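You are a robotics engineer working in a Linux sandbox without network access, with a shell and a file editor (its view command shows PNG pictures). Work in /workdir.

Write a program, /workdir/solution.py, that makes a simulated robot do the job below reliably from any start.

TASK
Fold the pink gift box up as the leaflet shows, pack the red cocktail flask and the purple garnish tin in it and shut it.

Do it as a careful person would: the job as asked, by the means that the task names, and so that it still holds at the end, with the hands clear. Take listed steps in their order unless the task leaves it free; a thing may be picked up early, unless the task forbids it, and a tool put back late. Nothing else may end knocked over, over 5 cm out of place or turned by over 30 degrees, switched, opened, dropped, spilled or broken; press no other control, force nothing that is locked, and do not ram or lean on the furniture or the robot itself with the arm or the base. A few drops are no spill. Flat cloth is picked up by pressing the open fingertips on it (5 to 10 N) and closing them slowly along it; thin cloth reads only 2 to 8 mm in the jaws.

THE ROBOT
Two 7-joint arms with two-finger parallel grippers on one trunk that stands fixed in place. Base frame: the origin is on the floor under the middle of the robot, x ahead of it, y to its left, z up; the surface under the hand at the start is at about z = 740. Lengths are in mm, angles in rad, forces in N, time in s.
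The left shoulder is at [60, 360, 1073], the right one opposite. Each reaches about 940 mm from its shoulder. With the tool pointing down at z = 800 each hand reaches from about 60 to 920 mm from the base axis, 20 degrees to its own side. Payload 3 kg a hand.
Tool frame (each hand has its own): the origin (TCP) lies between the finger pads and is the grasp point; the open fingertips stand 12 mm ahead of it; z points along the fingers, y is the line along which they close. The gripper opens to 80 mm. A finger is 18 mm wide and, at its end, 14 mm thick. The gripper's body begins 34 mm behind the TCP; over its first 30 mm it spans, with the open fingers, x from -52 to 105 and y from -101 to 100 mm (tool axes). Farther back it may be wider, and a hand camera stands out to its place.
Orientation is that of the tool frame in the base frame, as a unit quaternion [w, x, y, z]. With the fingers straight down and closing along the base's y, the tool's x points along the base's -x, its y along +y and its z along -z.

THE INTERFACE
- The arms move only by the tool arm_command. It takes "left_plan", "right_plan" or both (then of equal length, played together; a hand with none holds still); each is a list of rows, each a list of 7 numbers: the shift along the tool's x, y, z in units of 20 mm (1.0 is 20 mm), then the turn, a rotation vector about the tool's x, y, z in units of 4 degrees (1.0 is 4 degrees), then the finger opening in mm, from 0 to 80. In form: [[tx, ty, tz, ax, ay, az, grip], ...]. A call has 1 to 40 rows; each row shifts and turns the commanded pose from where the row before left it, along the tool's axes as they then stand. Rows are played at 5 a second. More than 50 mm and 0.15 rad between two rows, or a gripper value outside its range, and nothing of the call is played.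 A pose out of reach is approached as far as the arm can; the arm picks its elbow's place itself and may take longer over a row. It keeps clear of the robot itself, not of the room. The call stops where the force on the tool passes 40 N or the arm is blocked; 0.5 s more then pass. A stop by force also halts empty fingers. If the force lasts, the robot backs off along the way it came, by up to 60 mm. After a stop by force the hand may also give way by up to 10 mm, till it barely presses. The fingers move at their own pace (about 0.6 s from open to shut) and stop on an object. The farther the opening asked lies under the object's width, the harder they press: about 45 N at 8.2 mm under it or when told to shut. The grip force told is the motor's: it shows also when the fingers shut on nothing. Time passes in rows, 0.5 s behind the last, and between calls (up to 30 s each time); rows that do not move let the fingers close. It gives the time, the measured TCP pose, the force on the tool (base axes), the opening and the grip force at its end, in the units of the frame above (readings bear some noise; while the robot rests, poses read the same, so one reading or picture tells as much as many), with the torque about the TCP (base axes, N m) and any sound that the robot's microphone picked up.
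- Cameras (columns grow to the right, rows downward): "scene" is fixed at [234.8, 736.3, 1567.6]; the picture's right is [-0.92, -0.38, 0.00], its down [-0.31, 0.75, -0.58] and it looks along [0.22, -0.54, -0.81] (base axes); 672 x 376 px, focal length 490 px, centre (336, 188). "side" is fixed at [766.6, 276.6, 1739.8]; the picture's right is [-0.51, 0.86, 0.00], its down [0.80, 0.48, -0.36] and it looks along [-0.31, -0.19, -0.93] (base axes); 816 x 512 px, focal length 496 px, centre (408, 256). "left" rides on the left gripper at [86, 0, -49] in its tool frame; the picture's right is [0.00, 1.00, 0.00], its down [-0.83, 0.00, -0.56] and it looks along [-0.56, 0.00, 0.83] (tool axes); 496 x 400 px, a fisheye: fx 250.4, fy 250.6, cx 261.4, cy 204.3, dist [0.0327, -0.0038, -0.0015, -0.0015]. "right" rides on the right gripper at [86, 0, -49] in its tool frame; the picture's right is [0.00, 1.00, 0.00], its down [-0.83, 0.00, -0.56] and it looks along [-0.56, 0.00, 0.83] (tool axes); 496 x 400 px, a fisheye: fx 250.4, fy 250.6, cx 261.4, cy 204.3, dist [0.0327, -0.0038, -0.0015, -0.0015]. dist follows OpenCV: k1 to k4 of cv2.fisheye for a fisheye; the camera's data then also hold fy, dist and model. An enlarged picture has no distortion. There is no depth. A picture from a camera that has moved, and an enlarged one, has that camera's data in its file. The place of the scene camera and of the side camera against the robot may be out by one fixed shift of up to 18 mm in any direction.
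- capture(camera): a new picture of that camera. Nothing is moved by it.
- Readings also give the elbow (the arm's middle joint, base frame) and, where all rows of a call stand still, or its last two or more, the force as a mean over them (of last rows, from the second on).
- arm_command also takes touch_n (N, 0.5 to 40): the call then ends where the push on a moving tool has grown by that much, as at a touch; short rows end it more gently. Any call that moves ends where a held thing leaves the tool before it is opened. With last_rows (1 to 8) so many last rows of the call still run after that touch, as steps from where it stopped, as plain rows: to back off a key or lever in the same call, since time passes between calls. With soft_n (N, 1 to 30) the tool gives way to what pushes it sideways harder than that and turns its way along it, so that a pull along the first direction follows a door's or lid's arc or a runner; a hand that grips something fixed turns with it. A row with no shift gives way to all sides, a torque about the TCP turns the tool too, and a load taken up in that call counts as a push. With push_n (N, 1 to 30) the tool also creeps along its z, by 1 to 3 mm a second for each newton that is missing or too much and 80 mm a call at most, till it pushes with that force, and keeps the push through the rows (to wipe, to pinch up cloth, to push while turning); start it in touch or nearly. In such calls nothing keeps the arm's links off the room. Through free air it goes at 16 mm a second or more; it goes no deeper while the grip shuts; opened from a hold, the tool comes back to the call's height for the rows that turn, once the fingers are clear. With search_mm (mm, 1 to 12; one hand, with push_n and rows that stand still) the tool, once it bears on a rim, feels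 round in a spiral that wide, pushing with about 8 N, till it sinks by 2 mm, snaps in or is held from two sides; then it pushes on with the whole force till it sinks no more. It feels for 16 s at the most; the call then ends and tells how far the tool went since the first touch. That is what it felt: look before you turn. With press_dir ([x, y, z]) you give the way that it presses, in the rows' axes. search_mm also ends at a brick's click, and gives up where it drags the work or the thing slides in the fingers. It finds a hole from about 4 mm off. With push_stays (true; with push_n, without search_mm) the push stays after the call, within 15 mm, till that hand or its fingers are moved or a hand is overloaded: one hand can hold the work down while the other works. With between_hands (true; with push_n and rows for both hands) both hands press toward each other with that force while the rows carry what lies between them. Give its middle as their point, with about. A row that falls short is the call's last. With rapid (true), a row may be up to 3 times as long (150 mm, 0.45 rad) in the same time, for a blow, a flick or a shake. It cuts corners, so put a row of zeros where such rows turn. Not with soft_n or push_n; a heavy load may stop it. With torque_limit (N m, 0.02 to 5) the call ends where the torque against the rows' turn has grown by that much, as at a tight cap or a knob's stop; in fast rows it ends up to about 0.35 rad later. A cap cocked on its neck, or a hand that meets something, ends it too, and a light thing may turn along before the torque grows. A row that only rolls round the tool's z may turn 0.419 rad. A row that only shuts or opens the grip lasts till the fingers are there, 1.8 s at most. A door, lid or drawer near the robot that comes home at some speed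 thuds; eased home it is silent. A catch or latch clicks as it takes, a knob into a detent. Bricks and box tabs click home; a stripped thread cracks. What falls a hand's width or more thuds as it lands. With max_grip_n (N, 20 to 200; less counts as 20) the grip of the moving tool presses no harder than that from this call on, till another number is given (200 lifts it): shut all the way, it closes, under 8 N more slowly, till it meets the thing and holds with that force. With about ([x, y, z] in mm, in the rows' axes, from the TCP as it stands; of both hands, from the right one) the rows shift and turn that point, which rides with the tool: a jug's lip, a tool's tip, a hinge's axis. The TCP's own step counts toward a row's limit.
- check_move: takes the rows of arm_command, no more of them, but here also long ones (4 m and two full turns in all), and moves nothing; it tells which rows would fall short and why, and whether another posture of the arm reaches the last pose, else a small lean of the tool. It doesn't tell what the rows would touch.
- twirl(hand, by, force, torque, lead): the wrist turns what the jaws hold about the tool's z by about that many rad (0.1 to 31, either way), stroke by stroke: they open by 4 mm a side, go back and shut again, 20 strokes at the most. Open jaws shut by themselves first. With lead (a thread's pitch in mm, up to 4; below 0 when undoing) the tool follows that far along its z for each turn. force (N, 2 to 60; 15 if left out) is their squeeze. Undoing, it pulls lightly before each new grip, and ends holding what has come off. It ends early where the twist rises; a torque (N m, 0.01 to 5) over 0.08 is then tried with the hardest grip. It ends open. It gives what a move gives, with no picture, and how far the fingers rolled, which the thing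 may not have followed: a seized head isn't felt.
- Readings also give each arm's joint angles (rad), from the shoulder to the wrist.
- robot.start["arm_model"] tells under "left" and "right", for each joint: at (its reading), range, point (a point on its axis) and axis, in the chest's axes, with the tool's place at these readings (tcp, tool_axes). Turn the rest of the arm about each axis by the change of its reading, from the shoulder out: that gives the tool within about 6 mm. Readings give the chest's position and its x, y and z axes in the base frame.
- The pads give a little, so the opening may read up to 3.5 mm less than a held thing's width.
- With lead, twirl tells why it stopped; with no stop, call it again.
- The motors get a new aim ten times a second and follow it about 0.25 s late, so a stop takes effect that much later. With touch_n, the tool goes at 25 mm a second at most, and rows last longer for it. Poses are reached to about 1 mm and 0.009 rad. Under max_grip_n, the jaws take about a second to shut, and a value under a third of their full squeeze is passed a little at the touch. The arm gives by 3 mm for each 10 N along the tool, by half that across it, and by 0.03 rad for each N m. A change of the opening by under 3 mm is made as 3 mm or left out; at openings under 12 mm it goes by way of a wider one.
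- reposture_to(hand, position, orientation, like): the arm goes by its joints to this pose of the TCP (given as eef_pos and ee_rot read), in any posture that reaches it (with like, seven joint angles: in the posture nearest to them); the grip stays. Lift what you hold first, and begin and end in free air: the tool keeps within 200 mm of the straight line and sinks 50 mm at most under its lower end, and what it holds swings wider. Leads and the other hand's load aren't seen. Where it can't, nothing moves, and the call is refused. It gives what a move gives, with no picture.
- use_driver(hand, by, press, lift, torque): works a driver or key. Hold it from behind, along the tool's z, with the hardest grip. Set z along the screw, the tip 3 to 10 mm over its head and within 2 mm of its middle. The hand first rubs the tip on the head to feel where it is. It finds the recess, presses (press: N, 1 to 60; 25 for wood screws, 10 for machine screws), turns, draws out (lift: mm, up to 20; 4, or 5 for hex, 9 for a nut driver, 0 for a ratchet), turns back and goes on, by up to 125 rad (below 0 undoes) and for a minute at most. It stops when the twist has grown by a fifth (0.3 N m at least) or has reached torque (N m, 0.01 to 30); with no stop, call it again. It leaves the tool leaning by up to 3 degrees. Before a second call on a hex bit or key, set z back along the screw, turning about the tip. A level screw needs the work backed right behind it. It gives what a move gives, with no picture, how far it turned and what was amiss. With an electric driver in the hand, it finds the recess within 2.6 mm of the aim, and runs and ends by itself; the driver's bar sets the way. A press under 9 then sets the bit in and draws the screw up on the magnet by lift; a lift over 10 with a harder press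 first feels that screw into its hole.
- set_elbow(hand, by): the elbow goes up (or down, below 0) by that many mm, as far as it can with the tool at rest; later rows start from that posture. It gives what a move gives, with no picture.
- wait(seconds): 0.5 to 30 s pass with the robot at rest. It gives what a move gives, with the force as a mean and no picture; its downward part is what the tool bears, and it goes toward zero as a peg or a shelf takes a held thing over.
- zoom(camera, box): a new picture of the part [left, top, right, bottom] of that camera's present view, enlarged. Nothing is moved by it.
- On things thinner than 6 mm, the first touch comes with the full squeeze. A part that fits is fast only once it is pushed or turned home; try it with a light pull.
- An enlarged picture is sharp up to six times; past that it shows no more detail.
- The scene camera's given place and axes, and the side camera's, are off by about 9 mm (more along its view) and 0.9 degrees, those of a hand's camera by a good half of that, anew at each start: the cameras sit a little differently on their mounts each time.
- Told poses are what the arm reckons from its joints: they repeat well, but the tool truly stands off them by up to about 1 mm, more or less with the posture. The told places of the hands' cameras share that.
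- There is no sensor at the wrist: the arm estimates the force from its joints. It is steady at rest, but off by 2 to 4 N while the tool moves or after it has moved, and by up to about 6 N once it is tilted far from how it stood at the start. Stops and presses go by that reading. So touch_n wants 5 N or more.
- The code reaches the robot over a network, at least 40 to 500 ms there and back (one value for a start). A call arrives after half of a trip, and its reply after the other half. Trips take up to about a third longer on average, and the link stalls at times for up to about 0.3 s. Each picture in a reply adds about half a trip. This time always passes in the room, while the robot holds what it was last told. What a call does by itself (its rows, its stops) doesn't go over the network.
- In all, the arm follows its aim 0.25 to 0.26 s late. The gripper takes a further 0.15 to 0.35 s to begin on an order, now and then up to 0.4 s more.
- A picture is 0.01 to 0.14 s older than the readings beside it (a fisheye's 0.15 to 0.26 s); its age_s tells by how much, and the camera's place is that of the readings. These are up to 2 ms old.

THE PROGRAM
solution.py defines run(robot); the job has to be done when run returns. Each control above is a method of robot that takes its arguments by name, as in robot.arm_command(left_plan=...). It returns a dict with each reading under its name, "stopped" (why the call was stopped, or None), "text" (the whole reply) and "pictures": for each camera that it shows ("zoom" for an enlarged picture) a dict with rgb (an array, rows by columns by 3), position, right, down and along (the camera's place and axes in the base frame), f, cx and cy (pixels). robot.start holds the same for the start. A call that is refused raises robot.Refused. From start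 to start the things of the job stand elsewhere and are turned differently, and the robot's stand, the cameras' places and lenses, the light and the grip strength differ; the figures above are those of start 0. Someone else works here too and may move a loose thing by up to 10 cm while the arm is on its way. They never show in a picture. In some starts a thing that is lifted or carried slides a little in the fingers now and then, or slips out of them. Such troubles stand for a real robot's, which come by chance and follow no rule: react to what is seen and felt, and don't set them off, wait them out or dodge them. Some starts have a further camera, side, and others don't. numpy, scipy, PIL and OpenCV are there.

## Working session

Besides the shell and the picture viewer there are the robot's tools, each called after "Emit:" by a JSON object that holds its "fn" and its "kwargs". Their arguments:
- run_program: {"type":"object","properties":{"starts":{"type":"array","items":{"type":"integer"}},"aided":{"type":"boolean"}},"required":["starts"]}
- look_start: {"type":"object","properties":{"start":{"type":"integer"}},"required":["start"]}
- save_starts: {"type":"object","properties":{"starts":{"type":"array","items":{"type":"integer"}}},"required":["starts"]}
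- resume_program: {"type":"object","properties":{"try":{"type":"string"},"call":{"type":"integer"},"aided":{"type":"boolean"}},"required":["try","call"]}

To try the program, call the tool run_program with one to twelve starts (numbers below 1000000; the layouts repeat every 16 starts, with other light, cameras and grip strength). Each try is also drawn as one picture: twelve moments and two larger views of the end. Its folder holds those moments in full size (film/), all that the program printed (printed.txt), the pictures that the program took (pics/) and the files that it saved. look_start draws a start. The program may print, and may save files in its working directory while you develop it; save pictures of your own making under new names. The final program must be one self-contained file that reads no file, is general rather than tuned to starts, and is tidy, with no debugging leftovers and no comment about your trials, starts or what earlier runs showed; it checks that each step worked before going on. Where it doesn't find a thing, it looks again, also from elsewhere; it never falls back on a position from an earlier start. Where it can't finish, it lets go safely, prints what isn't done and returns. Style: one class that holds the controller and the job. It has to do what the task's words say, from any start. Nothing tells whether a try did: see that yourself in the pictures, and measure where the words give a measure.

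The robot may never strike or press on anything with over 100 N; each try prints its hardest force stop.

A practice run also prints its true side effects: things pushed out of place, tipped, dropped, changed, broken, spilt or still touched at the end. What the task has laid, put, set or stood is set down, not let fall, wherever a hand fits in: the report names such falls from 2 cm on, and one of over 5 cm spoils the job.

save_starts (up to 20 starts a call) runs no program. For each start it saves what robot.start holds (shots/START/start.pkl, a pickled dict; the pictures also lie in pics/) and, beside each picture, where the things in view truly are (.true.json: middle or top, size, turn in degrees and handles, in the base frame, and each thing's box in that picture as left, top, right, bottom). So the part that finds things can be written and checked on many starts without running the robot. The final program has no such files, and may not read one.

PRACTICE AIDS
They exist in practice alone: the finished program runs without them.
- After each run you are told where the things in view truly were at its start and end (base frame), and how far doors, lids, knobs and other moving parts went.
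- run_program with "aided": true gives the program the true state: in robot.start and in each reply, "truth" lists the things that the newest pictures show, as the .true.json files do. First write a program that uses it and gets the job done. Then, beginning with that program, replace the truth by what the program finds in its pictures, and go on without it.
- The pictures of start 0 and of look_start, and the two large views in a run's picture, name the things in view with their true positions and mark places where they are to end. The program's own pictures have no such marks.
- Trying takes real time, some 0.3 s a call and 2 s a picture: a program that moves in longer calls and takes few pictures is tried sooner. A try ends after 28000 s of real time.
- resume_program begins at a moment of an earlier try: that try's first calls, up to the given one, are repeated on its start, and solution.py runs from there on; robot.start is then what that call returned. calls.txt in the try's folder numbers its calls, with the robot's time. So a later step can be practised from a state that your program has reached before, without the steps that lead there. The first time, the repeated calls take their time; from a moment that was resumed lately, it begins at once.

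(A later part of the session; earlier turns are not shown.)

```bash
cd /workdir && wc -l src/*.py solution.py
```

```text
    24 src/a2_init.py
   149 src/a_head.py
    41 src/b2_things.py
   241 src/b_see.py
   295 src/c_move.py
   457 src/d_hold.py
   335 src/e_job.py
  1542 solution.py
  3084 total
```

```bash
cd /workdir && cat src/a_head.py src/a2_init.py src/c_move.py
```

```text
"""Fold the pink gift box, pack the flask and the tin, and shut the lid.

Box axes: u runs from the lid end to the front, v across it, z up; the origin
is the middle of the base, on the table. Lengths are in mm, angles in degrees.
"""
from contextlib import suppress
from itertools import product

import cv2
import numpy as np
from scipy.spatial.distance import cdist
from scipy.spatial.transform import Rotation

TABLE = 740.0
UP = np.array([0.0, 0.0, 1.0])
DOWN = np.diag([-1.0, 1.0, -1.0])   # fingers down, camera toward the robot
HANDS = ('left', 'right')
OTHER = {'left': 'right', 'right': 'left'}
SHOULDER = {'left': np.array([60.0, 360.0]), 'right': np.array([60.0, -360.0])}
PARK = {'left': np.array([450.0, 500.0, 1040.0]), 'right': np.array([440.0, -170.0, 1040.0])}
LOOKOUT = {'left': np.array([440.0, 400.0, 1040.0]), 'right': PARK['right']}
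CRAMPED, REACH = 345.0, 785.0       # an upright hand works between these distances from its shoulder

TIP = 12.0                          # fingertips ahead of the TCP
PAD_HALF = 8.8                      # half the width of a fingertip
PAD_THICK = 14.3
HAND_BLOCKS = (((-26, 26), (-101, 101), (-95, -34)),    # body, camera and wrist, in the tool's axes
               ((26, 105), (-20, 20), (-70, -34)), ((-40, 40), (-40, 40), (-240, -95)))
CARD_HALF = 1.4                     # half the thickness of the card
CREASE_Z = 1.5                      # creases above the table

WALL = 53.0                         # from the foot crease to the top of a wall
SIDE_V, EAR_U, END_U = 76.5, 78.2, 81.5
LID, WING_V, WING, FLAP = 153.0, 72.3, 44.0, 43.8
FLAP_U = -END_U - WALL - LID
POSE = ('x', 'y', 'yaw')
MOUNT = {(hand, k): 6.0 if k < 3 else 0.6 for hand in HANDS for k in range(6)}   # how far a camera may be out

THINGS = {'flask': (52.0, 90.0), 'tin': (52.0, 52.0)}   # width and length of the body
THING_HEIGHT = 18.0
LEANS = (0, 15, 25, 35, 45)         # a hand that leans reaches farther
CAP = 19.0                          # of the flask, beyond its body

AREA = ((200.0, 1100.0), (-700.0, 850.0))   # where things are looked for
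CELL, FINE_CELL = 5.0, 2.0
MAP_ORIGIN = np.array([340.0, 140.0])       # the base's middle in the map of panels
EDGE_NOISE = 2.0                            # pixels
EDGE_ON = 0.15                              # a wing seen under a flatter angle (rad) shows no pink


def rot(axis, degrees):
    """Rotation matrix about an axis."""
    axis = np.asarray(axis, float)
    return cv2.Rodrigues(axis * (np.radians(degrees) / np.linalg.norm(axis)))[0]


def unit(degrees):
    """Unit vector in a plane."""
    return np.array([np.cos(np.radians(degrees)), np.sin(np.radians(degrees))])


def upright(heading):
    """Turn of a tool that points down with its camera toward a heading."""
    return rot(UP, heading + 180) @ DOWN


def ramp(value, low, high):
    """0 at low, 1 at high and level beyond them."""
    return np.clip((value - low) / (high - low), 0, 1)


def part(kind, sign):
    """Name of the panel of a pair that lies on the given side of v."""
    return kind + ('+' if sign > 0 else '-')


def blank_panels():
    """The flat blank: name -> (parent, point on the crease, way out, outline).

    The side of an outline that closes it, last corner to first, is its crease.
    """
    def both(half):
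        return half + [(u, -v) for u, v in half[::-1]]

    panels = {
        'base': (None, None, None, both([(-81.5, 76.5), (81.5, 76.5)])),
        'front': ('base', (81.5, 0), (1, 0), both([(81.5, 77.8), (134.5, 77.8)])),
        'rim': ('front', (134.5, 0), (1, 0), both([(134.5, 75.0), (141.3, 75.0)])),
        'inner': ('rim', (141.3, 0), (1, 0), both(
            [(141.3, 73.8), (191.4, 70.8), (191.4, 59), (194.4, 57), (194.4, 26), (191.4, 24)])),
        'back': ('base', (-81.5, 0), (-1, 0), both([(-81.5, 76.3), (-134.5, 76.3)])),
        'lid': ('back', (-134.5, 0), (-1, 0), both([(-134.5, 73.0), (-288.3, 73.0)])),
        'flap': ('lid', (-288.0, 0), (-1, 0), both([(-288.3, 67), (-332.1, 55.3)])),
    }
    side = [(-78.2, 76.5), (-78.2, 129.3), (78.2, 129.3), (78.2, 76.5)]
    wing = [(-141.8, 72.3), (-143.8, 81), (-150.2, 90), (-160.3, 99), (-174, 108),
            (-190, 116.3), (-263.8, 116.3), (-281, 72.3)]
    for sv in (1, -1):
        panels[part('side', sv)] = ('base', (0, sv * SIDE_V), (0, sv), [(u, sv * v) for u, v in side])
        panels[part('wing', sv)] = ('lid', (0, sv * WING_V), (0, sv), [(u, sv * v) for u, v in wing])
        for su, kind, end in ((1, 'front ear', 137.3), (-1, 'back ear', 139.0)):
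            ear = [(78.2, 79.5), (end, 79.5), (end, 117.3), (end - 19.8, 127.5), (78.2, 127.5)]
            panels[part(kind, sv)] = (part('side', sv), (su * EAR_U, 0), (su, 0),
                                      [(su * u, sv * v) for u, v in ear])
    return panels


def outline_samples(panels, spacing=7.0):
    """Points along all outlines, with their tangents and outward normals.

    'kind' is 0 at a corner, 1 on a crease, 2 on a cut edge and 3 in a tab slot.
    """
    rows = []
    for index, (parent, _, _, outline) in enumerate(panels.values()):
        corners = np.array(outline, float)
        winding = np.sign(cv2.contourArea(corners.astype(np.float32), True))
        for k, start in enumerate(corners):
            step = corners[(k + 1) % len(corners)] - start
            length = np.linalg.norm(step)
            along = step / length
            out = winding * np.array([along[1], -along[0]])
            joined = any(p[0] == list(panels)[index] and out @ p[2] > 0.99 for p in panels.values())
            kind = 1 if joined or parent is None or k == len(corners) - 1 else 2
            count = int(round(length / spacing))
            rows.append([*start, *along, *out, index, 0])
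            rows += [[*(start + step * (j + 0.5) / count), *along, *out, index, kind] for j in range(count)]
    rows += [[74.5, sv * v, 0, 1, 1, 0, 0, 3] for sv in (1, -1) for v in np.arange(28, 57, spacing)]
    rows = np.array(rows)

    def spatial(first):
        return np.column_stack([rows[:, first:first + 2], np.zeros(len(rows))])
    return {'at': spatial(0), 'along': spatial(2), 'out': spatial(4),
            'panel': rows[:, 6].astype(int), 'kind': rows[:, 7].astype(int)}


PANELS = blank_panels()
SAMPLES = outline_samples(PANELS)
ON_WING = np.array(['wing' in name for name in PANELS])[SAMPLES['panel']]
OPEN_BOX = {**dict.fromkeys(PANELS, 90.0), 'back': 40.0, 'lid': 0.0, 'flap': 50.0}    # as it stands to be packed
RINGS = [np.flatnonzero((SAMPLES['panel'] == i) & (SAMPLES['kind'] < 3)) for i in range(len(PANELS))]


def read(image, pixels):
    """Values of an image at sub-pixel places; zero outside of it."""
    grid = (np.asarray(pixels, np.float32) - 0.5).reshape(-1, pixels.shape[-2], 2)
    values = cv2.remap(image, grid[..., 0], grid[..., 1], cv2.INTER_LINEAR)
    return values.reshape(pixels.shape[:-1] + image.shape[2:])


class GiftBoxJob:
    """Sees with the two hand cameras, moves both arms and does the job step by step.

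    One hand holds the card while the other folds a panel. Card springs back, so
    panels are bent past their place and held there for a while.
    """

    def __init__(self, robot):
        self.robot = robot
        self.reading = robot.start
        self.aim = {hand: self.pose(hand) for hand in HANDS}
        self.opening = {hand: float(np.clip(self.reading[hand + '_gripper_width'], 0, 80)) for hand in HANDS}
        self.home = {}              # each arm's joint angles at its place of rest
        self.holder = None          # the hand that holds the card
        self.pinching = False       # whether it does so by the near side wall, or by pressing
        self.clicks = self.tries = 0
        self.cast = {}              # the table's colour in each camera
        self.state = dict.fromkeys([*POSE, *PANELS, *MOUNT], 0.0)
        self.edge = self.table_end = self.station = None
        self.things = {}
        self.panel_map = np.zeros((280, 540), np.float32)
        for index, panel in enumerate(PANELS.values()):
            cv2.fillPoly(self.panel_map, [np.rint(panel[3] + MAP_ORIGIN - 0.5).astype(np.int32)], index + 1)

    # ------------------------------------------------------------ arms

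    def call(self, control, **arguments):
        """Use one of the robot's controls and keep its readings."""
        try:
            reply = getattr(self.robot, control)(**arguments)
        except self.robot.Refused as refusal:
            raise RuntimeError(f'the robot refused: {refusal}') from refusal
        if 'left_eef_pos' in reply:
            self.reading = reply
            self.clicks += sum(line.count('click') for line in reply['text'].splitlines() if line.startswith('heard'))
        return reply

    def pose(self, hand):
        """Measured place and turn of a tool."""
        w, x, y, z = self.reading[hand + '_ee_rot']
        return np.array(self.reading[hand + '_eef_pos'], float), Rotation.from_quat([x, y, z, w]).as_matrix()

    def force(self, hand):
        return np.array(self.reading.get(hand + '_mean force', self.reading[hand + '_ft_force']))

    def width(self, hand):
        return self.reading[hand + '_gripper_width']

    def tip_height(self, hand):
        """How far the lowest edge of a hand's fingertips is above the table."""
        place, axes = self.pose(hand)
        reach = np.abs(axes[2, :2]) @ [PAD_HALF, (self.width(hand) + PAD_THICK) / 2]
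        return place[2] + TIP * axes[2, 2] - reach - TABLE

    def rows(self, hand, way, step, turn):
        """Rows that take a hand along a way of (place, turn) or (place, turn, opening)."""
        (place, axes), opening, rows = self.aim[hand], self.opening[hand], []
        for goal, goal_axes, *change in way:
            opening = change[0] if change else opening
            spin = Rotation.from_matrix(axes.T @ goal_axes).as_rotvec()
            count = max(1, int(np.ceil(max(np.linalg.norm(goal - place) / step, np.linalg.norm(spin) / turn))))
            for _ in range(count):
                rows.append([*(axes.T @ (goal - place) / count / 20), *(np.degrees(spin) / count / 4), opening])
                axes = axes @ Rotation.from_rotvec(spin / count).as_matrix()
            place, axes = goal, goal_axes
        return [[float(value) for value in row] for row in rows], opening

    def play(self, ways, step=40.0, turn=0.14, rest=0, **options):
        """Move hands along their ways together, then rest for some rows; raises if they are stopped."""
        plans = {}
        for hand, way in ways.items():
            plans[hand], self.opening[hand] = self.rows(hand, way, step, turn)
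            self.aim[hand] = way[-1][:2] if way else self.aim[hand]
        length = max(map(len, plans.values())) + rest
        for hand, plan in plans.items():
            plan += [[0.0] * 6 + [float(self.opening[hand])]] * (length - len(plan))
        for first in range(0, length, 40):
            try:
                reply = self.call('arm_command', **options,
                                  **{hand + '_plan': plan[first:first + 40] for hand, plan in plans.items()})
                if reply['stopped'] or 'out of reach' in reply['text']:
                    raise RuntimeError(reply['stopped'] or 'a pose is out of reach')
            except RuntimeError:
                self.aim.update({hand: self.pose(hand) for hand in ways})
                raise

    def move(self, hand, way, **options):
        self.play({hand: way}, **options)

    def grip(self, hand, opening):
        """Open or shut the fingers; gives how far apart they end."""
        self.opening[hand] = opening
        self.move(hand, [], rest=2)
        return self.width(hand)

    def dwell(self, seconds):
        self.call('wait', seconds=seconds)

    def feasible(self, *legs):
        """Whether the arms can follow these (hand, way) legs, one hand after the other."""
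        for step, turn in ((50, 0.15), (100, 0.3), (250, 0.7), (1000, 1.5)):
            parts = [self.rows(hand, way, step, turn)[0] for hand, way in legs]
            if sum(map(len, parts)) <= 40:
                break
        plans = {hand + '_plan': [row if other == hand else [0.0] * 6 + [float(self.opening[hand])]
                                  for (other, _), rows in zip(legs, parts) for row in rows]
                 for hand, _ in legs}
        return not any('short' in key for key in self.call('check_move', **plans))

    @staticmethod
    def heading(hand, axes):
        """Where a hand's camera points round the vertical, counted within the range of its wrist."""
        low = -55 if hand == 'left' else 55
        return (np.degrees(np.arctan2(axes[1, 0] + axes[0, 1], axes[0, 0] - axes[1, 1])) - low) % 360 + low

    def routes(self, hand, goal, opening, lowest=130.0, margin=60.0):
        """Ways to a pose over the top of the box: straight, then by the hand's own side."""
        top = max(TABLE + lowest, self.outline(self.state)[:, 2].max() + margin)
        own = self.axes[:, 0] * (1 if hand == 'left' else -1)

        def raised(pose, extra=0.0):
            return np.array([*pose[0][:2], max(pose[0][2], top + extra)]), pose[1]

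        def aside(pose):
            return pose[0] + own * max(0, 200 - own @ (pose[0] - self.at(0, 0, 0))), pose[1]

        def across(start, end):
            first, last = self.heading(hand, start[1]), self.heading(hand, end[1])
            halfway = [((start[0] + end[0]) / 2, upright((first + last) / 2))] if abs(first - last) > 100 else []
            return [(*pose, opening) for pose in halfway + [end]]
        for extra in (0, 80):
            start, end = raised(self.aim[hand], extra), raised(goal, extra)
            yield [start, *across(start, end), goal]
            yield [start, aside(start), *across(aside(start), aside(end)), end, goal]

    def straighten(self, hand):
        """Bring an elbow, which wanders as the arm moves, back over the line from shoulder to wrist."""
        joints, place = np.array(self.reading[hand + '_joint angles']), self.pose(hand)[0]
        if np.linalg.norm(place - PARK[hand]) < 20 and hand in self.home:
            like = self.home[hand]
        else:
            like = joints + np.clip(joints[2], -0.4, 0.4) * np.array([np.cos(joints[1]), 0, -1, 0, 0, 0, 0])
        free = place[2] > TABLE + 90 and np.linalg.norm(place - self.pose(OTHER[hand])[0]) > 200
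        if free and abs(joints[2]) > 0.2:
            with suppress(RuntimeError):
                self.call('reposture_to', hand=hand, position=place.tolist(),
                          orientation=list(self.reading[hand + '_ee_rot']), like=like.tolist())
            self.aim[hand] = self.pose(hand)

    def travel(self, hand, goal, opening=80.0, **options):
        """Go to a pose in free air by the first route that is open; a twisted arm goes by its place of rest."""
        twisted = abs(self.reading[hand + '_joint angles'][2]) > 1.1 and self.width(hand) < self.opening[hand] + 5
        if twisted and goal[0] is not PARK[hand]:
            with suppress(RuntimeError):
                self.park(hand)
        self.straighten(hand)
        for way in self.routes(hand, goal, opening, **options):
            if self.feasible((hand, way)):
                self.move(hand, way, rest=2)
                self.aim[hand] = self.pose(hand)
                return
        raise RuntimeError(f'the {hand} hand finds no way')

    def rise(self, hand, height):
        """Take the load off a hand and lift it straight up."""
        place, axes = self.pose(hand)[0], self.aim[hand][1]
        self.move(hand, [(place, axes), (place + UP * height, axes)])

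    def let_go(self, hand, opening=36.0, back=35.0, up=60.0):
        """Open the fingers, draw them back along themselves and lift the hand away."""
        self.move(hand, [(self.pose(hand)[0], self.aim[hand][1])])
        self.grip(hand, max(opening, self.opening[hand]))
        place, axes = self.aim[hand]
        place = place - axes[:, 2] * back
        outward = self.axes[:, 0] * -(axes[:, 2] @ self.axes[:, 0])     # the way it leans, from the other hand
        self.move(hand, [(place, axes), (place + (UP + 2 * outward) * up, axes)])

    def release(self):
        """The holding hand lets the card go."""
        hand, self.holder = self.holder, None
        if hand:
            if self.pinching:
                self.let_go(hand)
            else:
                self.rise(hand, 90)

    def park(self, *hands):
        """Take hands up to their places of rest."""
        for hand in hands or sorted(HANDS, key=lambda name: -self.aim[name][0][2]):
            if np.linalg.norm(self.aim[hand][0] - PARK[hand]) > 20:
                self.travel(hand, (PARK[hand], DOWN))
                self.home.setdefault(hand, np.array(self.reading[hand + '_joint angles']))

    # ------------------------------------------------------------ poses at the box

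    @property
    def facing(self):
        """1 while the front of the box points to the robot's left, else -1."""
        return 1 if unit(self.state['yaw'])[1] >= 0 else -1

    @property
    def axes(self):
        """The box's axes, turned so that u points to the robot's left and v toward it."""
        return rot(UP, self.state['yaw'] + 90 * (1 - self.facing))

    def at(self, u, v, z):
        return np.array([self.state['x'], self.state['y'], TABLE]) + self.axes @ np.array([u, v, z], float)

    def side(self, sv):
        """Name of the near (1) or the far (-1) side wall."""
        return part('side', sv * self.facing)

    def tool(self, point, azimuth, lean_u=0.0, lean_v=0.0, spot=(0, 0, TIP)):
        """The pose that puts a spot of the tool on a point of the box.

        The camera points along the azimuth (0 is +u); the wrist leans toward +u and +v.
        """
        axes = self.axes @ rot((1, 0, 0), -lean_v) @ rot((0, 1, 0), lean_u) @ upright(azimuth)
        return self.at(*point) - axes @ np.array(spot, float), axes

    def on_tips(self, point, azimuth, lean):
        """The pose whose lowest edge of the fingertips is at a point."""
        slope = self.tool(point, azimuth, lean)[1][2, 0]
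        return self.tool(point, azimuth, lean, spot=(-PAD_HALF * np.sign(round(slope, 2)), 0, TIP))

    def along_u(self, u, z, lean, offset, v=0.0):
        """The pose with the fingers closing along u and this offset from between their tips at (u, z)."""
        sign = np.sign(self.tool((0, 0, 0), 90, lean)[1][:, 1] @ self.axes[:, 0])
        return self.tool((u, v, z), 90, lean, spot=(0, sign * offset, TIP))

    def astride(self, u, azimuth, angle, radius, lean=0.0):
        """The pose astride the near side wall when that stands at an angle."""
        v, z = np.array([SIDE_V, CREASE_Z]) + radius * unit(angle)
        return self.tool((u, v, z), azimuth, lean, 90 - angle, (0, 0, 0))

    @staticmethod
    def swung(pose, centre, axis, degrees):
        """A pose turned about an axis through a centre."""
        turn = rot(axis, degrees)
        return centre + turn @ (pose[0] - centre), turn @ pose[1]

    # ------------------------------------------------------------ looking

    def capture(self, hand):
        return self.make_view(hand, self.call('capture', camera=hand)['pictures'][hand])

    def fit(self, views, state, panels=()):
        """Fit the box's pose and folds to views; gives the state, or None if they do not bear it out."""
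        spread = {'x': 8.0, 'y': 8.0, 'yaw': 3.0}
        spread.update({name: 2.0 for name in PANELS if state[name] > 10})
        for last in (False, True):
            fitted = self.scan(views, self.refine(views, state, spread, (14, 9, 5))[0], panels)
            fitted, _, count, share = self.refine(views, fitted, {**spread, **dict.fromkeys(panels, 5.0)}, (5, 3, 3))
            if count >= 40 and share >= 0.7:
                return fitted
            if not last:
                state = self.slide(views, state)
        return None

    def observe(self, hand, *panels):
        """Measure the box, above all these panels, from where a hand is; gives how far it had moved."""
        state = self.fit([self.capture(hand)], self.state, panels)
        if state is None:
            raise RuntimeError('the box does not look as it should')
        moved = np.hypot(state['x'] - self.state['x'], state['y'] - self.state['y'])
        moved += 2 * abs(state['yaw'] - self.state['yaw'])
        self.state = state
        return moved

    def viewpoint(self, hand, end=False):
        """The pose at a hand's own end of the box from which it sees the work."""
        if hand == 'left':
            return self.tool((210, 20, 140), 0)
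        if self.state['back'] > 8:
            return self.tool((-200, 70, 260), 90)
        return self.tool((-390, 40, 140), 135) if end else self.tool((-200, 20, 140), 180)

    def look(self, hand, *panels, end=False):
        """Take a hand to its viewpoint, the other one out of its way, and measure the box."""
        viewpoint, other = self.viewpoint(hand, end), OTHER[hand]
        if other != self.holder and np.linalg.norm(viewpoint[0] - self.aim[other][0]) < 150:
            self.travel(other, self.viewpoint(other))
        if np.linalg.norm(viewpoint[0] - self.aim[hand][0]) > 15:
            self.travel(hand, viewpoint)
        self.observe(hand, *panels)

    def approach(self, hand, goal, opening, *panels):
        """Travel to a pose over the box and make sure that the box is still there."""
        self.travel(hand, goal, opening)
        if self.observe(hand, *panels) > 25:
            raise RuntimeError('the box has been moved')

    def overviews(self):
        """Pairs of pictures of the table from above, each from other places."""
        self.park()
        for shift in ((0, 0, 0), (120, -120, 40), (60, 120, 40), (-70, 0, 80)):
            self.play({hand: [(LOOKOUT[hand] + shift, DOWN)] for hand in HANDS}, rest=2)
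            yield [self.capture(hand) for hand in HANDS]

    def find_box(self, *panels):
        """Find the box again from above, wherever it is."""
        for views in self.overviews():
            state = self.fit(views, self.state, panels) or self.fit(views, self.search_table(views, self.state), panels)
            if state:
                self.state = state
                return
        raise RuntimeError('the box is not to be seen')

    def find(self, name, hand='right'):
        """Find the flask or the tin, first from where a hand is."""
        found = self.find_thing([self.capture(hand)], name)
        if not found:
            found = next(filter(None, (self.find_thing(views, name) for views in self.overviews())), None)
        if not found:
            raise RuntimeError(f'the {name} is not to be seen')
        moved = np.linalg.norm(found[0] - self.things[name][0]) if name in self.things else np.inf
        self.things[name] = found
        return moved
```

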